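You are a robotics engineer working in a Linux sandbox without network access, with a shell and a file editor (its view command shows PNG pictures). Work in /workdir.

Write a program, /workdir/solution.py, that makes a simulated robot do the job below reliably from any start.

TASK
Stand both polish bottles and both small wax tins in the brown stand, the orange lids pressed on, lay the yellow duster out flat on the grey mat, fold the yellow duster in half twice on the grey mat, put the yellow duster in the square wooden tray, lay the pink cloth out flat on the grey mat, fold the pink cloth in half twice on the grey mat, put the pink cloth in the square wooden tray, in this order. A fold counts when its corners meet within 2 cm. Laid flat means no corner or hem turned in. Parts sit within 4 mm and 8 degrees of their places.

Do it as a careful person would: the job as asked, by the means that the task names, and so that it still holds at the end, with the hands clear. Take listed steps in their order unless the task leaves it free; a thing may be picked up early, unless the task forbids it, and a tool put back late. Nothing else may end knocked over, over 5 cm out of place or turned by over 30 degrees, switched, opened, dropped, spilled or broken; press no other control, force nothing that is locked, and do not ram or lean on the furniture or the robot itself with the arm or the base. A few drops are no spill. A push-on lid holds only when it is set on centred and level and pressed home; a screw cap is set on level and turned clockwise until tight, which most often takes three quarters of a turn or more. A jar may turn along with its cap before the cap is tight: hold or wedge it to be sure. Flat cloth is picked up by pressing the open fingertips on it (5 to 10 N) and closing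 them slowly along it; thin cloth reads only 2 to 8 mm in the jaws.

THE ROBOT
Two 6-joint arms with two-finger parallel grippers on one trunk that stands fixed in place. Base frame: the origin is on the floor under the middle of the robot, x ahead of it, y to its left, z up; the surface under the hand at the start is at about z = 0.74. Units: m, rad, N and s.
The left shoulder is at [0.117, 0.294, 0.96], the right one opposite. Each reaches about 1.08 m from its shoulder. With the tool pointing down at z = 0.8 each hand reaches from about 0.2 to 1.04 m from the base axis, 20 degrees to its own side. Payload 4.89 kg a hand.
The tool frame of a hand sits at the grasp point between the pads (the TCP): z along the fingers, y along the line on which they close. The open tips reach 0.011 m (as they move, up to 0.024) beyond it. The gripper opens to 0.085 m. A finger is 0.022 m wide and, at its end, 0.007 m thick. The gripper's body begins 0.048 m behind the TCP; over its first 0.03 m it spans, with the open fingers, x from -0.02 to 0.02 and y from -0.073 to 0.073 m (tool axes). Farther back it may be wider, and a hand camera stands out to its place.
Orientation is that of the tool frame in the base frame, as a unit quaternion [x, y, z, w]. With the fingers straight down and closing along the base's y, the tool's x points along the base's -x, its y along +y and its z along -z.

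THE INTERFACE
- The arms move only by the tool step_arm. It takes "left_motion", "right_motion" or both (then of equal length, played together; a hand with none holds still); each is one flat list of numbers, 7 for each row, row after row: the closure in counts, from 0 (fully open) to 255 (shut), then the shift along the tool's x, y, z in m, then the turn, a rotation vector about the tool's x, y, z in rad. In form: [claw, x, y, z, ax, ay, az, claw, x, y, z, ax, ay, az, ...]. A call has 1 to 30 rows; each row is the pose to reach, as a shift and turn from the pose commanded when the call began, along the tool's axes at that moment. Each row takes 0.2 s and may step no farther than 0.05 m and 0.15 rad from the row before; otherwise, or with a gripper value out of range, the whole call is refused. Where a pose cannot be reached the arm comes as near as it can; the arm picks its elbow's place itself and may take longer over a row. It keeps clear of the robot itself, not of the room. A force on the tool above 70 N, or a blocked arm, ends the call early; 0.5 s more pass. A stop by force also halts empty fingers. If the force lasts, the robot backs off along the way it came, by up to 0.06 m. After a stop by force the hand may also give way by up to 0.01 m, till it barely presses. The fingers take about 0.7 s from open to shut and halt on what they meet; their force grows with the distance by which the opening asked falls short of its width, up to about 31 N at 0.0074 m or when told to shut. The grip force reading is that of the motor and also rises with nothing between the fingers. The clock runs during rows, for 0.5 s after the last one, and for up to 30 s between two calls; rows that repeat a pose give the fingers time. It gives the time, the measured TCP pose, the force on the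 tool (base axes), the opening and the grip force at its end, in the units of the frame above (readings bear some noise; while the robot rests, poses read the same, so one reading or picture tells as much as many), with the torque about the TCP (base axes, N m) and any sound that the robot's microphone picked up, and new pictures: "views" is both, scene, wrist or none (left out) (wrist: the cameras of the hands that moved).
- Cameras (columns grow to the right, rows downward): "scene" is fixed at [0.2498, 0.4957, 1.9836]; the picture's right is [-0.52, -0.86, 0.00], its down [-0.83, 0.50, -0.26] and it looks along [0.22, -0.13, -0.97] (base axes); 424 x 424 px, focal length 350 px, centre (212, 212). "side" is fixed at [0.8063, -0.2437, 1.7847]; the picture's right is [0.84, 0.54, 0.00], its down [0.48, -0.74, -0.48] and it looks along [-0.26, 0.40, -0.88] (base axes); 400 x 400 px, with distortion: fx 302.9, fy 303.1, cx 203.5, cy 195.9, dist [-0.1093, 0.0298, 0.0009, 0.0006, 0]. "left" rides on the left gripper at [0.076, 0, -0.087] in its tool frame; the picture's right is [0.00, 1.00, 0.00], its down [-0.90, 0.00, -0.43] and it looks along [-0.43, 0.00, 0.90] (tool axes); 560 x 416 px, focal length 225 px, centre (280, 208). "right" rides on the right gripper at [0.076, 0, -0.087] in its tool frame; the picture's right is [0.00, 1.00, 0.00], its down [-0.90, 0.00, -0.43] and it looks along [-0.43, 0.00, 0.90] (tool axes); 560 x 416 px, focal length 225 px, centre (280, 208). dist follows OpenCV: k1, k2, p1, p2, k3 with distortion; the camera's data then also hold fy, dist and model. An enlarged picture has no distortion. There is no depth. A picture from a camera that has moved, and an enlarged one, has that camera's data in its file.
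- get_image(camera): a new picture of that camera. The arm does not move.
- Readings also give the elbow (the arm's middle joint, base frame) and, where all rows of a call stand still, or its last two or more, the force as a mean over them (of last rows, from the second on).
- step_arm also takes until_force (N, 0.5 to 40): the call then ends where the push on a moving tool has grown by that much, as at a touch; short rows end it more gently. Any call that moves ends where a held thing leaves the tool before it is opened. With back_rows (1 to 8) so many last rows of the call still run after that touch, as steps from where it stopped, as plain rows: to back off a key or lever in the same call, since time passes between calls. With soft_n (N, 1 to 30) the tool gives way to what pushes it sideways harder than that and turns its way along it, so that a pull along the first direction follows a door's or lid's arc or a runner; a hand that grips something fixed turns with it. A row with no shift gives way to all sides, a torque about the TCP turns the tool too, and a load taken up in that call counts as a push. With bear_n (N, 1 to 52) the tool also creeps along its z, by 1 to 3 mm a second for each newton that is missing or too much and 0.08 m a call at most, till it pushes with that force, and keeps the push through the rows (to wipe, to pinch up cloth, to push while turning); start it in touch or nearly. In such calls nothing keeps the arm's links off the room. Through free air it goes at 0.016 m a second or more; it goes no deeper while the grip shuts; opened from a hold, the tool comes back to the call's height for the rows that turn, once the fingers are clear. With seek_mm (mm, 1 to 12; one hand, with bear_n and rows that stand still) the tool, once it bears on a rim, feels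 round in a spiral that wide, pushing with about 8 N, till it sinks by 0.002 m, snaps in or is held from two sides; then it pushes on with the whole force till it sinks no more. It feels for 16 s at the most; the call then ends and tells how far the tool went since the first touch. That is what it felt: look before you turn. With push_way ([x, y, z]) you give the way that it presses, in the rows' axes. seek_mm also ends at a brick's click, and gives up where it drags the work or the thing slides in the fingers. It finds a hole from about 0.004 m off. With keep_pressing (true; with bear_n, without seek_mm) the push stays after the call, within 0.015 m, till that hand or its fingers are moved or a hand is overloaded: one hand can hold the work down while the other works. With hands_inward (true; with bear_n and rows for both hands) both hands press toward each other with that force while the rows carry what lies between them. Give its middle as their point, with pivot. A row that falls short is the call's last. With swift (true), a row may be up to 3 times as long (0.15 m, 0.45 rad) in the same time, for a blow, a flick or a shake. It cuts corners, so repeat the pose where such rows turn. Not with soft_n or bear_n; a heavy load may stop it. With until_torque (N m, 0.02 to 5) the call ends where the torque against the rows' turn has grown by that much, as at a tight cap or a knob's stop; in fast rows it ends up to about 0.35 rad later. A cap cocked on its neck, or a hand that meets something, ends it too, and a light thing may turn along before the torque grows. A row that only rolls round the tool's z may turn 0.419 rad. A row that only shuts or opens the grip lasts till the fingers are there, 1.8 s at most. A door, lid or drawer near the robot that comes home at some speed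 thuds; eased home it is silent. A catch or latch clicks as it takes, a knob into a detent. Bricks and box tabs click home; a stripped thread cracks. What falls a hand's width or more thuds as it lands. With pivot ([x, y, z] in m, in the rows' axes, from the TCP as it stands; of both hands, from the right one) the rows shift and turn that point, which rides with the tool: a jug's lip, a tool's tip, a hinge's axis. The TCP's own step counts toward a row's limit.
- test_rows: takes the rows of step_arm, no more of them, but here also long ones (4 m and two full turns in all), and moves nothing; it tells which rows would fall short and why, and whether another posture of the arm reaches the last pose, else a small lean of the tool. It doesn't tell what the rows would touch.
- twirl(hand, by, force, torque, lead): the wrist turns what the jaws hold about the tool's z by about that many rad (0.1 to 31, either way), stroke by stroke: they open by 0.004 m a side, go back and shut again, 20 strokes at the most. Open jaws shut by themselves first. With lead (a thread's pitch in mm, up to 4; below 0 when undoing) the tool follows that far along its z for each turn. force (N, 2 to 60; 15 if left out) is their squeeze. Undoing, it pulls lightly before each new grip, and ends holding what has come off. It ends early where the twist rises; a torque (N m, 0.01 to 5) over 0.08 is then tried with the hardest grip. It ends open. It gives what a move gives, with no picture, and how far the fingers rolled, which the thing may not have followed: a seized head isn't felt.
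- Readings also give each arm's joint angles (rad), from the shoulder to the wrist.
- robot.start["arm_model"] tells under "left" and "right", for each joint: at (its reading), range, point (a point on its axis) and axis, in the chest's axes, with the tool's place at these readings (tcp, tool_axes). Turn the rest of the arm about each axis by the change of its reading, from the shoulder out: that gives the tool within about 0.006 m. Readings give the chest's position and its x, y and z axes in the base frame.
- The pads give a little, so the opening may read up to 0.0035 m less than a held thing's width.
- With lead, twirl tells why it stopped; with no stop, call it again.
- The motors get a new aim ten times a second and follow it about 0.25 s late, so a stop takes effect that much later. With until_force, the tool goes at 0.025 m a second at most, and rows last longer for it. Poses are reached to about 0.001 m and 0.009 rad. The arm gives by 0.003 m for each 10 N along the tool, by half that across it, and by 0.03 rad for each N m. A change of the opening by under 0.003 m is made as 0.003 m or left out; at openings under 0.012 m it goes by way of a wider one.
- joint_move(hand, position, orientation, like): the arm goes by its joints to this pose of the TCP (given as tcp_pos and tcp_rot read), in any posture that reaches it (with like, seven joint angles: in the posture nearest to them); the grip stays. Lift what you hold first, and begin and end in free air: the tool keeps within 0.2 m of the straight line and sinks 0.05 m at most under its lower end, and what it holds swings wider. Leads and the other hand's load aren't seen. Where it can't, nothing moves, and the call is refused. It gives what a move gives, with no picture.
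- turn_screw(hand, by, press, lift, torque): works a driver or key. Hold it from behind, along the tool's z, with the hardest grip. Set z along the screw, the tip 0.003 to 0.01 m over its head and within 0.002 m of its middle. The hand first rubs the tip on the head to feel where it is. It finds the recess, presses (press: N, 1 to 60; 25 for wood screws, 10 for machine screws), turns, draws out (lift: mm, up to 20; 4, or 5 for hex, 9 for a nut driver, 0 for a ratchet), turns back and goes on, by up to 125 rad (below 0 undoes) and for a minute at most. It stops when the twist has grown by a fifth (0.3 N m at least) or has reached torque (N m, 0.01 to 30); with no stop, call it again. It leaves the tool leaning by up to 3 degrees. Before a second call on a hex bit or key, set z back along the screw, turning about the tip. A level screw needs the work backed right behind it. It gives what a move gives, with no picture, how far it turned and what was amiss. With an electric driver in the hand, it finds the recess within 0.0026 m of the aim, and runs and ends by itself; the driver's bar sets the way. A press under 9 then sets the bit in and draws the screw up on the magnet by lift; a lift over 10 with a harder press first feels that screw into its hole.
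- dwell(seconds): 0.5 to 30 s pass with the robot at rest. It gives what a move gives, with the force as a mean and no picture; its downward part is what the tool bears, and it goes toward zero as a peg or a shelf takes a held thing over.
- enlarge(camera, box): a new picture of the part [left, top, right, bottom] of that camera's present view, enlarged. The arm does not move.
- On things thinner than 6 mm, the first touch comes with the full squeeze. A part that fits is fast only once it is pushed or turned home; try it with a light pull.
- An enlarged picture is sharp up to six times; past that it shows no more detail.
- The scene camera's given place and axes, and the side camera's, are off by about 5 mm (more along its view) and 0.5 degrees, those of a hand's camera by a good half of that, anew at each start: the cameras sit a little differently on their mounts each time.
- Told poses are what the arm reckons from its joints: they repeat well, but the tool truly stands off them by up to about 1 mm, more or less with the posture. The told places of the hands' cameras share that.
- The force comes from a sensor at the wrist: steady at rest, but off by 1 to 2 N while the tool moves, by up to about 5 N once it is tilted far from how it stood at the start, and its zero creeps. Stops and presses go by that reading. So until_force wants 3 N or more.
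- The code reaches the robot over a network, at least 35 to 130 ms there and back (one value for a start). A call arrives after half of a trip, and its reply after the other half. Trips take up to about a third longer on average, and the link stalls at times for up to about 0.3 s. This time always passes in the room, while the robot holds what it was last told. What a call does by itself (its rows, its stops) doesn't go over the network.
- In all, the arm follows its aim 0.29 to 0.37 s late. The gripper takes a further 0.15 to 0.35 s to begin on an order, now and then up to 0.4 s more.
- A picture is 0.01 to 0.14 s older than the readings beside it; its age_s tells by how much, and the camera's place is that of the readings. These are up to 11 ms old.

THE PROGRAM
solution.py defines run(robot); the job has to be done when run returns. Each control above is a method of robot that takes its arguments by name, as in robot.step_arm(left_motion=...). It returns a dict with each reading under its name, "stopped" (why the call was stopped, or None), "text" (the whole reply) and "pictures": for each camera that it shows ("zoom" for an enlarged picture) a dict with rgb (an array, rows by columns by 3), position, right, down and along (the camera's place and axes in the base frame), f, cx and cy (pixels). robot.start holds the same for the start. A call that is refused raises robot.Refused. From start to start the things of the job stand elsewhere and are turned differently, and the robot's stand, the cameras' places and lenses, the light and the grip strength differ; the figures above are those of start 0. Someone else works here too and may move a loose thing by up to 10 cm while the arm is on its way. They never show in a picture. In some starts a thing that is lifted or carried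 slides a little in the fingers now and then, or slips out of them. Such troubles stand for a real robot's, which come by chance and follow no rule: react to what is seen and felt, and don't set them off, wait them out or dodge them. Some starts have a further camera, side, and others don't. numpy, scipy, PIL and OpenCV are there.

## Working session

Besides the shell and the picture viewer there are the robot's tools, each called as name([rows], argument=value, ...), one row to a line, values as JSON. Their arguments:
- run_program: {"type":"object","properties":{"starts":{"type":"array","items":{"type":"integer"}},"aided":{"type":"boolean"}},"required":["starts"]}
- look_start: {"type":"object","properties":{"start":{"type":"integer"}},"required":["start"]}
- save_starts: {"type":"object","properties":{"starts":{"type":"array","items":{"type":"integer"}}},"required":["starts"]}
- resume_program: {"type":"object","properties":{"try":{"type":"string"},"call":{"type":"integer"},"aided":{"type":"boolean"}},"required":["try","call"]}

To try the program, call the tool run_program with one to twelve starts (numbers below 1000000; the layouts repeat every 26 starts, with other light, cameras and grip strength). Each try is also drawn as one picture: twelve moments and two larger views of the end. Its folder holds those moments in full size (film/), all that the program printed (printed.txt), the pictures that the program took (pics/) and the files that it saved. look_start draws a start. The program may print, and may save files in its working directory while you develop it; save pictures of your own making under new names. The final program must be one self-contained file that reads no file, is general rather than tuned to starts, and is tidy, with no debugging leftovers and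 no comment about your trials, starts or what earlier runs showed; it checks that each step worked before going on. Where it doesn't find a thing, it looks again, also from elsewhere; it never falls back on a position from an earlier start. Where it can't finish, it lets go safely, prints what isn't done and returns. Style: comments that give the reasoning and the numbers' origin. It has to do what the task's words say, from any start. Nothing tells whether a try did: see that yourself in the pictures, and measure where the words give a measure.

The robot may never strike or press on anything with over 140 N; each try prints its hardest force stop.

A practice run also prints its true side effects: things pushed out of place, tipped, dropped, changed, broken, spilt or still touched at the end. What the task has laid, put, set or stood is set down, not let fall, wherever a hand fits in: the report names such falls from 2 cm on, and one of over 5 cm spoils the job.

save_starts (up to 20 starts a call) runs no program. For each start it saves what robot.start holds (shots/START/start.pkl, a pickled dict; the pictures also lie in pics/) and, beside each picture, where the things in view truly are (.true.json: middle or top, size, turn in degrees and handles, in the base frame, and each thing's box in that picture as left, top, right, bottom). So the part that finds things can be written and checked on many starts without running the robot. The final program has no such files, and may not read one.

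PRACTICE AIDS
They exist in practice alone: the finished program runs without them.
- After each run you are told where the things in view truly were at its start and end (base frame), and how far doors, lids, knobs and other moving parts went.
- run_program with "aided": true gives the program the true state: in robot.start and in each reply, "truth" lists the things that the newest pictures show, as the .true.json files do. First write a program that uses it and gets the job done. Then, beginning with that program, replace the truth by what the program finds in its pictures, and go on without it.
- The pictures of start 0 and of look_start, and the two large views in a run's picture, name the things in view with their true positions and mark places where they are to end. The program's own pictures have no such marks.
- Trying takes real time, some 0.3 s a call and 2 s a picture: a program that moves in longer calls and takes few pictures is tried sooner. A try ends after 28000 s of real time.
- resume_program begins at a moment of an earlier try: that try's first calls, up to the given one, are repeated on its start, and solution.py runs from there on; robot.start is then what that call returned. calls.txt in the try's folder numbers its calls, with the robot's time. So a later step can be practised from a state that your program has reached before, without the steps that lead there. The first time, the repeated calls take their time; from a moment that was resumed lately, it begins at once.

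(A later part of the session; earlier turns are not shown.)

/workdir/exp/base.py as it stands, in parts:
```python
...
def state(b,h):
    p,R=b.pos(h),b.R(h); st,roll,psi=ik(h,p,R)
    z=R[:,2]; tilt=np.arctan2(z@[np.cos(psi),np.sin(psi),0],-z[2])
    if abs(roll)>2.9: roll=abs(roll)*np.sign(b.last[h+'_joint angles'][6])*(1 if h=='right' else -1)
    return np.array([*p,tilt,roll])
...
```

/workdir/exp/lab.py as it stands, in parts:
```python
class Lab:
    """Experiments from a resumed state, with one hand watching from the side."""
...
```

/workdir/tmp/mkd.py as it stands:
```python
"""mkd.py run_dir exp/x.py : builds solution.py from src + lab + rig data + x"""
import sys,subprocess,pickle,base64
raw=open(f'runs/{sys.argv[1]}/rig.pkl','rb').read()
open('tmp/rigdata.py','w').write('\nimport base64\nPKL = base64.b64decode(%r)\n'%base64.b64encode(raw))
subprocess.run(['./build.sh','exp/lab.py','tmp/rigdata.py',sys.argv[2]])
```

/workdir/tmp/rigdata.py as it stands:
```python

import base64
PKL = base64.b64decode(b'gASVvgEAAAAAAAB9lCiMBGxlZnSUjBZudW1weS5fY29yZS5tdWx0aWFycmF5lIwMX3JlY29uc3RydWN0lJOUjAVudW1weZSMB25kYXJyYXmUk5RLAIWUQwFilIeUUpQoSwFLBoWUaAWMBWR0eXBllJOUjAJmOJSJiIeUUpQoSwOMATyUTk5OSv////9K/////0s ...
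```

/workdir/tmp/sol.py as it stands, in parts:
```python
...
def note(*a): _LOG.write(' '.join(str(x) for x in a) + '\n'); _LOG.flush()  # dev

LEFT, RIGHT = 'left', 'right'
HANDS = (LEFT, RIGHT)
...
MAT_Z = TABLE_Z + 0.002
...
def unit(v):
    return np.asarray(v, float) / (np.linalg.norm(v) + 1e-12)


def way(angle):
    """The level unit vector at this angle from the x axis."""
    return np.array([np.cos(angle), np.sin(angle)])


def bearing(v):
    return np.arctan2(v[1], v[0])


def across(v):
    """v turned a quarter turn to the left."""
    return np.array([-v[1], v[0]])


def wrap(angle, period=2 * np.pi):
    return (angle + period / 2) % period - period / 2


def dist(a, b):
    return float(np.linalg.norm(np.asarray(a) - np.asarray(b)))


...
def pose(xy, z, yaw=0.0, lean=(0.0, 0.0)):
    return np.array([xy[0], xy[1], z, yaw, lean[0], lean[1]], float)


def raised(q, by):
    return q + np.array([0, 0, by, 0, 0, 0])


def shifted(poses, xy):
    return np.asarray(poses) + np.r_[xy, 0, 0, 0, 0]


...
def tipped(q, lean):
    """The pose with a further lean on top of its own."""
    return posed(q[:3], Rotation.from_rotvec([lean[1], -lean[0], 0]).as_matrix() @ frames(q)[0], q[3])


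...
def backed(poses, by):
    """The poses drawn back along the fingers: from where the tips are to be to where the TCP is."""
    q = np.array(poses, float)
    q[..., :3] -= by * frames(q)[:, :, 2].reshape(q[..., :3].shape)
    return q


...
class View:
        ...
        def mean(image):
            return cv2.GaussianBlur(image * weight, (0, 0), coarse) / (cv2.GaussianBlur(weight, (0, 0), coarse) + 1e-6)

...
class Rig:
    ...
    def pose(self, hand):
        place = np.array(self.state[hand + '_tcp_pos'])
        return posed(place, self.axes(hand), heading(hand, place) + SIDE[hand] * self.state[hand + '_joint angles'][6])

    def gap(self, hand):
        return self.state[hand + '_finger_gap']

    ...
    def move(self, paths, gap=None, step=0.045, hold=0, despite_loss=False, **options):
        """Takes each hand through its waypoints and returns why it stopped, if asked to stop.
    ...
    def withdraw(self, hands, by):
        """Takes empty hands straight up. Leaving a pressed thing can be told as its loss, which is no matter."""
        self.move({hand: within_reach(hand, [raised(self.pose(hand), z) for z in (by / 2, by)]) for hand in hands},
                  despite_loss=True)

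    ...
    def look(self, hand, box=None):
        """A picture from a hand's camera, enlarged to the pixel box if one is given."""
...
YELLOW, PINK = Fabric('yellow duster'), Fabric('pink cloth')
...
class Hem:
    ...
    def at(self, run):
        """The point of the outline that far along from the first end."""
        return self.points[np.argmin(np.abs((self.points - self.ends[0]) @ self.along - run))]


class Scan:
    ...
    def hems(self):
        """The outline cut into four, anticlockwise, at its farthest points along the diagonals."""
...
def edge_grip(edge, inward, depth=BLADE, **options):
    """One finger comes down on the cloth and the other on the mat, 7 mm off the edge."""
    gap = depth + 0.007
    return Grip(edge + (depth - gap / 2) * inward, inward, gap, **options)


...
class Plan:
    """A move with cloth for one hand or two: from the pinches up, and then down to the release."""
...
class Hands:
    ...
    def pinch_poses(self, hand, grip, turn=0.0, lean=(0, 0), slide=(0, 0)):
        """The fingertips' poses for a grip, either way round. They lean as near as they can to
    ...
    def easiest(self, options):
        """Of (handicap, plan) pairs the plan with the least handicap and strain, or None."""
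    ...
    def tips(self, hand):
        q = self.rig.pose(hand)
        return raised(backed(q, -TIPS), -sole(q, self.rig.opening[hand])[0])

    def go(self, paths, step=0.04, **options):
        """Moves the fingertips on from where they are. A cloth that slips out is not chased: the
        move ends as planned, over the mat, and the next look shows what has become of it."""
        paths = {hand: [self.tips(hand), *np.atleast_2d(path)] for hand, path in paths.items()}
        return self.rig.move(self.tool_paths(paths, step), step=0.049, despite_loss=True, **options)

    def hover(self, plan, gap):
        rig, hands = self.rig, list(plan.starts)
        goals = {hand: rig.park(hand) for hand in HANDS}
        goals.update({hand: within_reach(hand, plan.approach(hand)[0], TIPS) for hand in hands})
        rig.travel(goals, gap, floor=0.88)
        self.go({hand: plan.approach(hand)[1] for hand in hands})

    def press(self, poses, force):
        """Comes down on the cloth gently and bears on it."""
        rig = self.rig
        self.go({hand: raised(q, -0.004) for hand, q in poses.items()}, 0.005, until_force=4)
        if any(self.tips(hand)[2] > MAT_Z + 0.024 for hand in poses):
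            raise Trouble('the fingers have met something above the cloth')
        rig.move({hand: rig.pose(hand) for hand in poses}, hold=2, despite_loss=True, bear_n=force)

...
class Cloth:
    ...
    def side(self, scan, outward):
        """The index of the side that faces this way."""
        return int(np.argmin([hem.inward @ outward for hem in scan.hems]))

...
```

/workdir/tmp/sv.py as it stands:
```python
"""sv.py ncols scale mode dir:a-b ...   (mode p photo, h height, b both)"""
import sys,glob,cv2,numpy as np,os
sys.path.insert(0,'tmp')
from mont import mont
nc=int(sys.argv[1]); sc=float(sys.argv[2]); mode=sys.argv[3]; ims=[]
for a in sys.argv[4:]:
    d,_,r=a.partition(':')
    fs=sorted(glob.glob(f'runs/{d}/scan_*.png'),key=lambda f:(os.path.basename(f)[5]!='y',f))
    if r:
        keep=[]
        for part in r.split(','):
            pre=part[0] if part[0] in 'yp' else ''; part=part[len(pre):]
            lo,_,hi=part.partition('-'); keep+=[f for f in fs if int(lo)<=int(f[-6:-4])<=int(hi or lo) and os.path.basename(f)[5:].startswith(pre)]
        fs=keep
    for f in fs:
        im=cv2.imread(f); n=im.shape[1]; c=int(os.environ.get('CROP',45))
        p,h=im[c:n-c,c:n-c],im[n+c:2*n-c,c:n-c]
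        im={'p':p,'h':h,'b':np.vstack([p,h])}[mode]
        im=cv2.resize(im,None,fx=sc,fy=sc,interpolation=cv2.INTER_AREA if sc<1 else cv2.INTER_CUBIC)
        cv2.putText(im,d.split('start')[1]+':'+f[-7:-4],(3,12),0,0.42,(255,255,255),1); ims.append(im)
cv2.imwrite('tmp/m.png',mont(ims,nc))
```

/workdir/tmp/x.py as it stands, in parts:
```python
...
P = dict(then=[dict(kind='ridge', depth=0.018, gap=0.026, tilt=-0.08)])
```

```bash
cd /workdir
grep -n "scan y 4" runs/053_start131/log.txt | cut -c1-250; T=$(grep "scan y 4" runs/053_start131/log.txt | awk '{print $4}'); grep " $T s" runs/053_start131/calls.txt
cat > exp/h1.py <<'EOF'


class Over:
    """end-carry folds"""
    def __init__(self, L):
        self.L, self.rig, self.hands, self.c = L, L.rig, L.hands, L.c

    def truth(self, h, box=(130, 80, 430, 302)):
        im = self.rig.look(h, box).rgb[:, :, ::-1]
        cv2.imwrite('snap_%02d.png' % self.L.n, im); self.L.n += 1
        return np.array(next(t for t in self.rig.truth if t['name'] == self.c.fabric.name)['own_corners'])

    def tell(self, tag, plan, both=False):
        H = list(plan.starts); rig = self.rig
        if both and len(H) > 1: self.truth(H[0])
        t = self.truth(H[-1])
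        ax = np.array([[*plan.pull, 0], [*across(plan.pull), 0], [0, 0, 1]]).T
        mm = lambda p: ((np.asarray(p) - self.origin) @ ax * 1000).round().astype(int).tolist()
        note('@', tag, rig.state['time'], [rig.gap(h) for h in H], 'tips', [mm(self.hands.tips(h)[:3]) for h in H], 'c', mm(t))

    def plans(self, grips, targets, depth, S):
        """grips and targets (where the held hem points go), two lists"""
        pair = len(grips) - 1
        for hands in ([HANDS, HANDS[::-1]] if pair else [(LEFT,), (RIGHT,)]):
            G, T = dict(zip(hands, grips)), dict(zip(hands, targets))
            edges = {h: g.xy - (depth - g.gap / 2) * g.inward for h, g in G.items()}
            pull = unit(np.mean([T[h] - edges[h] for h in G], axis=0))
            for apart in (0, 0.2, 0.35)[:1 + 2 * pair]:
                mid = np.mean([g.xy for g in grips], axis=0)
                ways = [self.hands.pinch_poses(h, g, 0, -apart * unit(g.xy - mid)) for h, g in G.items()]
                for starts in itertools.product(*ways):
                    plan = Plan(G, dict(zip(G, starts)), {}, {}, pull, tip=S['tip'])
                    for h, q in plan.starts.items():
                        out = S.get('out', pull)
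                        a, b = edges[h] + depth * G[h].inward, T[h] - (depth + S.get('short', 0)) * out
                        turn = wrap(bearing(out) - bearing(G[h].inward))
                        R = dist(a, b) / 2
                        pts = []
                        for u, z, share in S.get('curve', ((-0.75, 0.42, 0), (-0.35, 0.78, 0), (0.1, 0.92, 0.3), (0.5, 0.72, 0.7), (0.8, 0.42, 1), (0.94, 0.2, 1), (1, 0, 1))):
                            t = (u + 1) / 2
                            pts.append(tipped(pose(a + t * (b - a), MAT_Z + max(z * R, S.get('z', 0.012)), q[3] + t * turn, q[4:] + G[h].tilt * G[h].inward), -share * S['tip'] * pull))
                        plan.up[h], plan.down[h] = pts[:3], pts[3:]
                    yield apart, plan

    def pinch(self, plan, S):
        rig, hands = self.rig, self.hands; grip = next(iter(plan.grips.values()))
        hands.hover(plan, grip.gap); hands.press(plan.starts, grip.force)
        if S.get('verbose'): self.tell('pressed', plan)
        gaps = [*np.linspace(grip.gap, 0.01, 7)[1:], 0.003, 0]
        rig.move({h: [np.r_[shifted(rig.pose(h), S.get('follow', 1) * (grip.gap - g) / 2 * plan.grips[h].inward), g] for g in gaps] for h in plan.starts}, despite_loss=True, bear_n=grip.force)
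        hands.go({h: [shifted(raised(hands.tips(h), z), z / 3 * plan.pull) for z in (0.004, 0.008, 0.012, 0.02)] for h in plan.starts})
        self.tell('lifted', plan, True)

    def release(self, plan, S):
        rig, hands, H = self.rig, self.hands, list(plan.starts)
        rig.move({h: raised(rig.pose(h), 0.004) for h in H}, S.get('open', 0.016), despite_loss=True)
        if S.get('verbose'): self.tell('opened', plan)
        rig.move({h: [backed(rig.pose(h), 0.02) + np.r_[0.012 * plan.pull, 0, 0, 0, 0], backed(rig.pose(h), 0.05) + np.r_[0.02 * plan.pull, 0, 0, 0, 0]] for h in H}, step=0.008, despite_loss=True)
        self.tell('gone', plan, True)
        rig.withdraw(H, 0.06)

    def fold(self, scan, outward, runs, S):
        """carries the side that faces outward onto the opposite one; runs: from its first end (<0: from the last)"""
        c, hands = self.c, self.hands
        k = c.side(scan, outward); hem, far = scan.hems[k], scan.hems[(k + 2) % 4]
        depth = S.get('depth', 0.029)
        runs = [r % hem.length for r in runs]
        grips = [edge_grip(hem.at(r), hem.inward, depth, tilt=S.get('tilt', 0), force=S.get('force', 6)) for r in runs]
        targets = [far.at(far.length - r * far.length / hem.length) for r in runs]
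        S['out'] = -far.inward
        self.origin = np.r_[np.mean(targets, axis=0), MAT_Z]
        plan = hands.easiest(self.plans(grips, targets, depth, S))
        note('OVER', S, list(plan.starts), plan.pull.round(2), [q[3:].round(2) for q in plan.starts.values()])
        self.pinch(plan, S)
        hands.go(plan.up, 0.02)
        if S.get('verbose'): self.tell('apex', plan)
        hands.go(plan.down, 0.015); self.tell('laid', plan, True)
        self.release(plan, S)
        c.place = self.origin[:2] - dist(hem.middle, far.middle) / 4 * plan.pull
        return c.scan()
EOF
cat > exp/h2.py <<'EOF'


def run(robot):
    L = Lab(robot, PKL, YELLOW, (0.68, 0.16)); rig, hands, c = L.rig, L.hands, L.c
    o = Over(L); scan = c.scan()
    note([(round(h.length, 3), h.inward.round(2)) for h in scan.hems])
    for outward, runs, S in P['folds']:
        scan = o.fold(scan, way(np.radians(outward)), runs, S)
EOF
cat > tmp/go2.sh <<'EOF'
#!/bin/bash
# go2.sh exp/x.py "dict(...)" run
cd /workdir; (cat exp/h1.py $1; echo "P = $2") > tmp/x.py; python3 tmp/mkd.py ${3:-053_start131} tmp/x.py
EOF
chmod +x tmp/go2.sh; tmp/go2.sh exp/h2.py "dict(folds=[(90, (0.03, -0.03), dict(tip=0.75, verbose=1))])"; python3 tmp/sv.py 2 1 p 053_start131:y4
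```

```text
141:scan y 4 440.4 754 area 0.0911 open 0.99 e1 296 e2 434 [1.0, 0.8, 0.75, 0.98] [[0.52, 0.414, 0.751], [0.529, 0.127, 0.743], [0.84, 0.121, 0.746], [0.83, 0.417, 0.743]]
237 440.4 s step_arm
```

View /workdir/tmp/m.png

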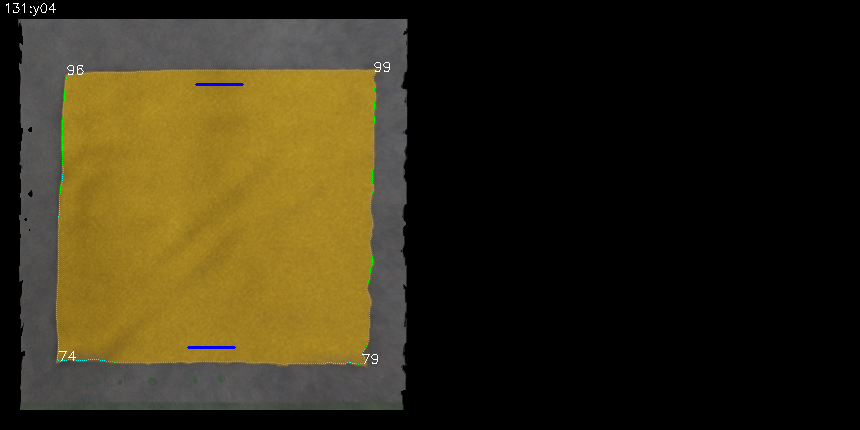

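```bash
cd /workdir; ls runs | tail -5; cat exp/h1.py; cat exp/h2.py; cat tmp/go2.sh; wc -l src/*
```

```text
053_start126
053_start127
053_start129
053_start131
053_start136


class Over:
    """end-carry folds"""
    def __init__(self, L):
        self.L, self.rig, self.hands, self.c = L, L.rig, L.hands, L.c

    def truth(self, h, box=(130, 80, 430, 302)):
        im = self.rig.look(h, box).rgb[:, :, ::-1]
        cv2.imwrite('snap_%02d.png' % self.L.n, im); self.L.n += 1
        return np.array(next(t for t in self.rig.truth if t['name'] == self.c.fabric.name)['own_corners'])

    def tell(self, tag, plan, both=False):
        H = list(plan.starts); rig = self.rig
        if both and len(H) > 1: self.truth(H[0])
        t = self.truth(H[-1])
        ax = np.array([[*plan.pull, 0], [*across(plan.pull), 0], [0, 0, 1]]).T
        mm = lambda p: ((np.asarray(p) - self.origin) @ ax * 1000).round().astype(int).tolist()
        note('@', tag, rig.state['time'], [rig.gap(h) for h in H], 'tips', [mm(self.hands.tips(h)[:3]) for h in H], 'c', mm(t))

    def plans(self, grips, targets, depth, S):
        """grips and targets (where the held hem points go), two lists"""
        pair = len(grips) - 1
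        for hands in ([HANDS, HANDS[::-1]] if pair else [(LEFT,), (RIGHT,)]):
            G, T = dict(zip(hands, grips)), dict(zip(hands, targets))
            edges = {h: g.xy - (depth - g.gap / 2) * g.inward for h, g in G.items()}
            pull = unit(np.mean([T[h] - edges[h] for h in G], axis=0))
            for apart in (0, 0.2, 0.35)[:1 + 2 * pair]:
                mid = np.mean([g.xy for g in grips], axis=0)
                ways = [self.hands.pinch_poses(h, g, 0, -apart * unit(g.xy - mid)) for h, g in G.items()]
                for starts in itertools.product(*ways):
                    plan = Plan(G, dict(zip(G, starts)), {}, {}, pull, tip=S['tip'])
                    for h, q in plan.starts.items():
                        out = S.get('out', pull)
                        a, b = edges[h] + depth * G[h].inward, T[h] - (depth + S.get('short', 0)) * out
                        turn = wrap(bearing(out) - bearing(G[h].inward))
                        R = dist(a, b) / 2
                        pts = []
                        for u, z, share in S.get('curve', ((-0.75, 0.42, 0), (-0.35, 0.78, 0), (0.1, 0.92, 0.3), (0.5, 0.72, 0.7), (0.8, 0.42, 1), (0.94, 0.2, 1), (1, 0, 1))):
                            t = (u + 1) / 2
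                            pts.append(tipped(pose(a + t * (b - a), MAT_Z + max(z * R, S.get('z', 0.012)), q[3] + t * turn, q[4:] + G[h].tilt * G[h].inward), -share * S['tip'] * pull))
                        plan.up[h], plan.down[h] = pts[:3], pts[3:]
                    yield apart, plan

    def pinch(self, plan, S):
        rig, hands = self.rig, self.hands; grip = next(iter(plan.grips.values()))
        hands.hover(plan, grip.gap); hands.press(plan.starts, grip.force)
        if S.get('verbose'): self.tell('pressed', plan)
        gaps = [*np.linspace(grip.gap, 0.01, 7)[1:], 0.003, 0]
        rig.move({h: [np.r_[shifted(rig.pose(h), S.get('follow', 1) * (grip.gap - g) / 2 * plan.grips[h].inward), g] for g in gaps] for h in plan.starts}, despite_loss=True, bear_n=grip.force)
        hands.go({h: [shifted(raised(hands.tips(h), z), z / 3 * plan.pull) for z in (0.004, 0.008, 0.012, 0.02)] for h in plan.starts})
        self.tell('lifted', plan, True)

    def release(self, plan, S):
        rig, hands, H = self.rig, self.hands, list(plan.starts)
        rig.move({h: raised(rig.pose(h), 0.004) for h in H}, S.get('open', 0.016), despite_loss=True)
        if S.get('verbose'): self.tell('opened', plan)
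        rig.move({h: [backed(rig.pose(h), 0.02) + np.r_[0.012 * plan.pull, 0, 0, 0, 0], backed(rig.pose(h), 0.05) + np.r_[0.02 * plan.pull, 0, 0, 0, 0]] for h in H}, step=0.008, despite_loss=True)
        self.tell('gone', plan, True)
        rig.withdraw(H, 0.06)

    def fold(self, scan, outward, runs, S):
        """carries the side that faces outward onto the opposite one; runs: from its first end (<0: from the last)"""
        c, hands = self.c, self.hands
        k = c.side(scan, outward); hem, far = scan.hems[k], scan.hems[(k + 2) % 4]
        depth = S.get('depth', 0.029)
        runs = [r % hem.length for r in runs]
        grips = [edge_grip(hem.at(r), hem.inward, depth, tilt=S.get('tilt', 0), force=S.get('force', 6)) for r in runs]
        targets = [far.at(far.length - r * far.length / hem.length) for r in runs]
        S['out'] = -far.inward
        self.origin = np.r_[np.mean(targets, axis=0), MAT_Z]
        plan = hands.easiest(self.plans(grips, targets, depth, S))
        note('OVER', S, list(plan.starts), plan.pull.round(2), [q[3:].round(2) for q in plan.starts.values()])
        self.pinch(plan, S)
        hands.go(plan.up, 0.02)
        if S.get('verbose'): self.tell('apex', plan)
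        hands.go(plan.down, 0.015); self.tell('laid', plan, True)
        self.release(plan, S)
        c.place = self.origin[:2] - dist(hem.middle, far.middle) / 4 * plan.pull
        return c.scan()


def run(robot):
    L = Lab(robot, PKL, YELLOW, (0.68, 0.16)); rig, hands, c = L.rig, L.hands, L.c
    o = Over(L); scan = c.scan()
    note([(round(h.length, 3), h.inward.round(2)) for h in scan.hems])
    for outward, runs, S in P['folds']:
        scan = o.fold(scan, way(np.radians(outward)), runs, S)
#!/bin/bash
# go2.sh exp/x.py "dict(...)" run
cd /workdir; (cat exp/h1.py $1; echo "P = $2") > tmp/x.py; python3 tmp/mkd.py ${3:-053_start131} tmp/x.py
    70 src/00_head.py
   172 src/10_arms.py
   186 src/20_camera.py
   276 src/30_rig.py
   339 src/40_parts.py
   264 src/50_scan.py
   306 src/55_hands.py
   541 src/60_cloth.py
    32 src/90_run.py
  2186 total
```

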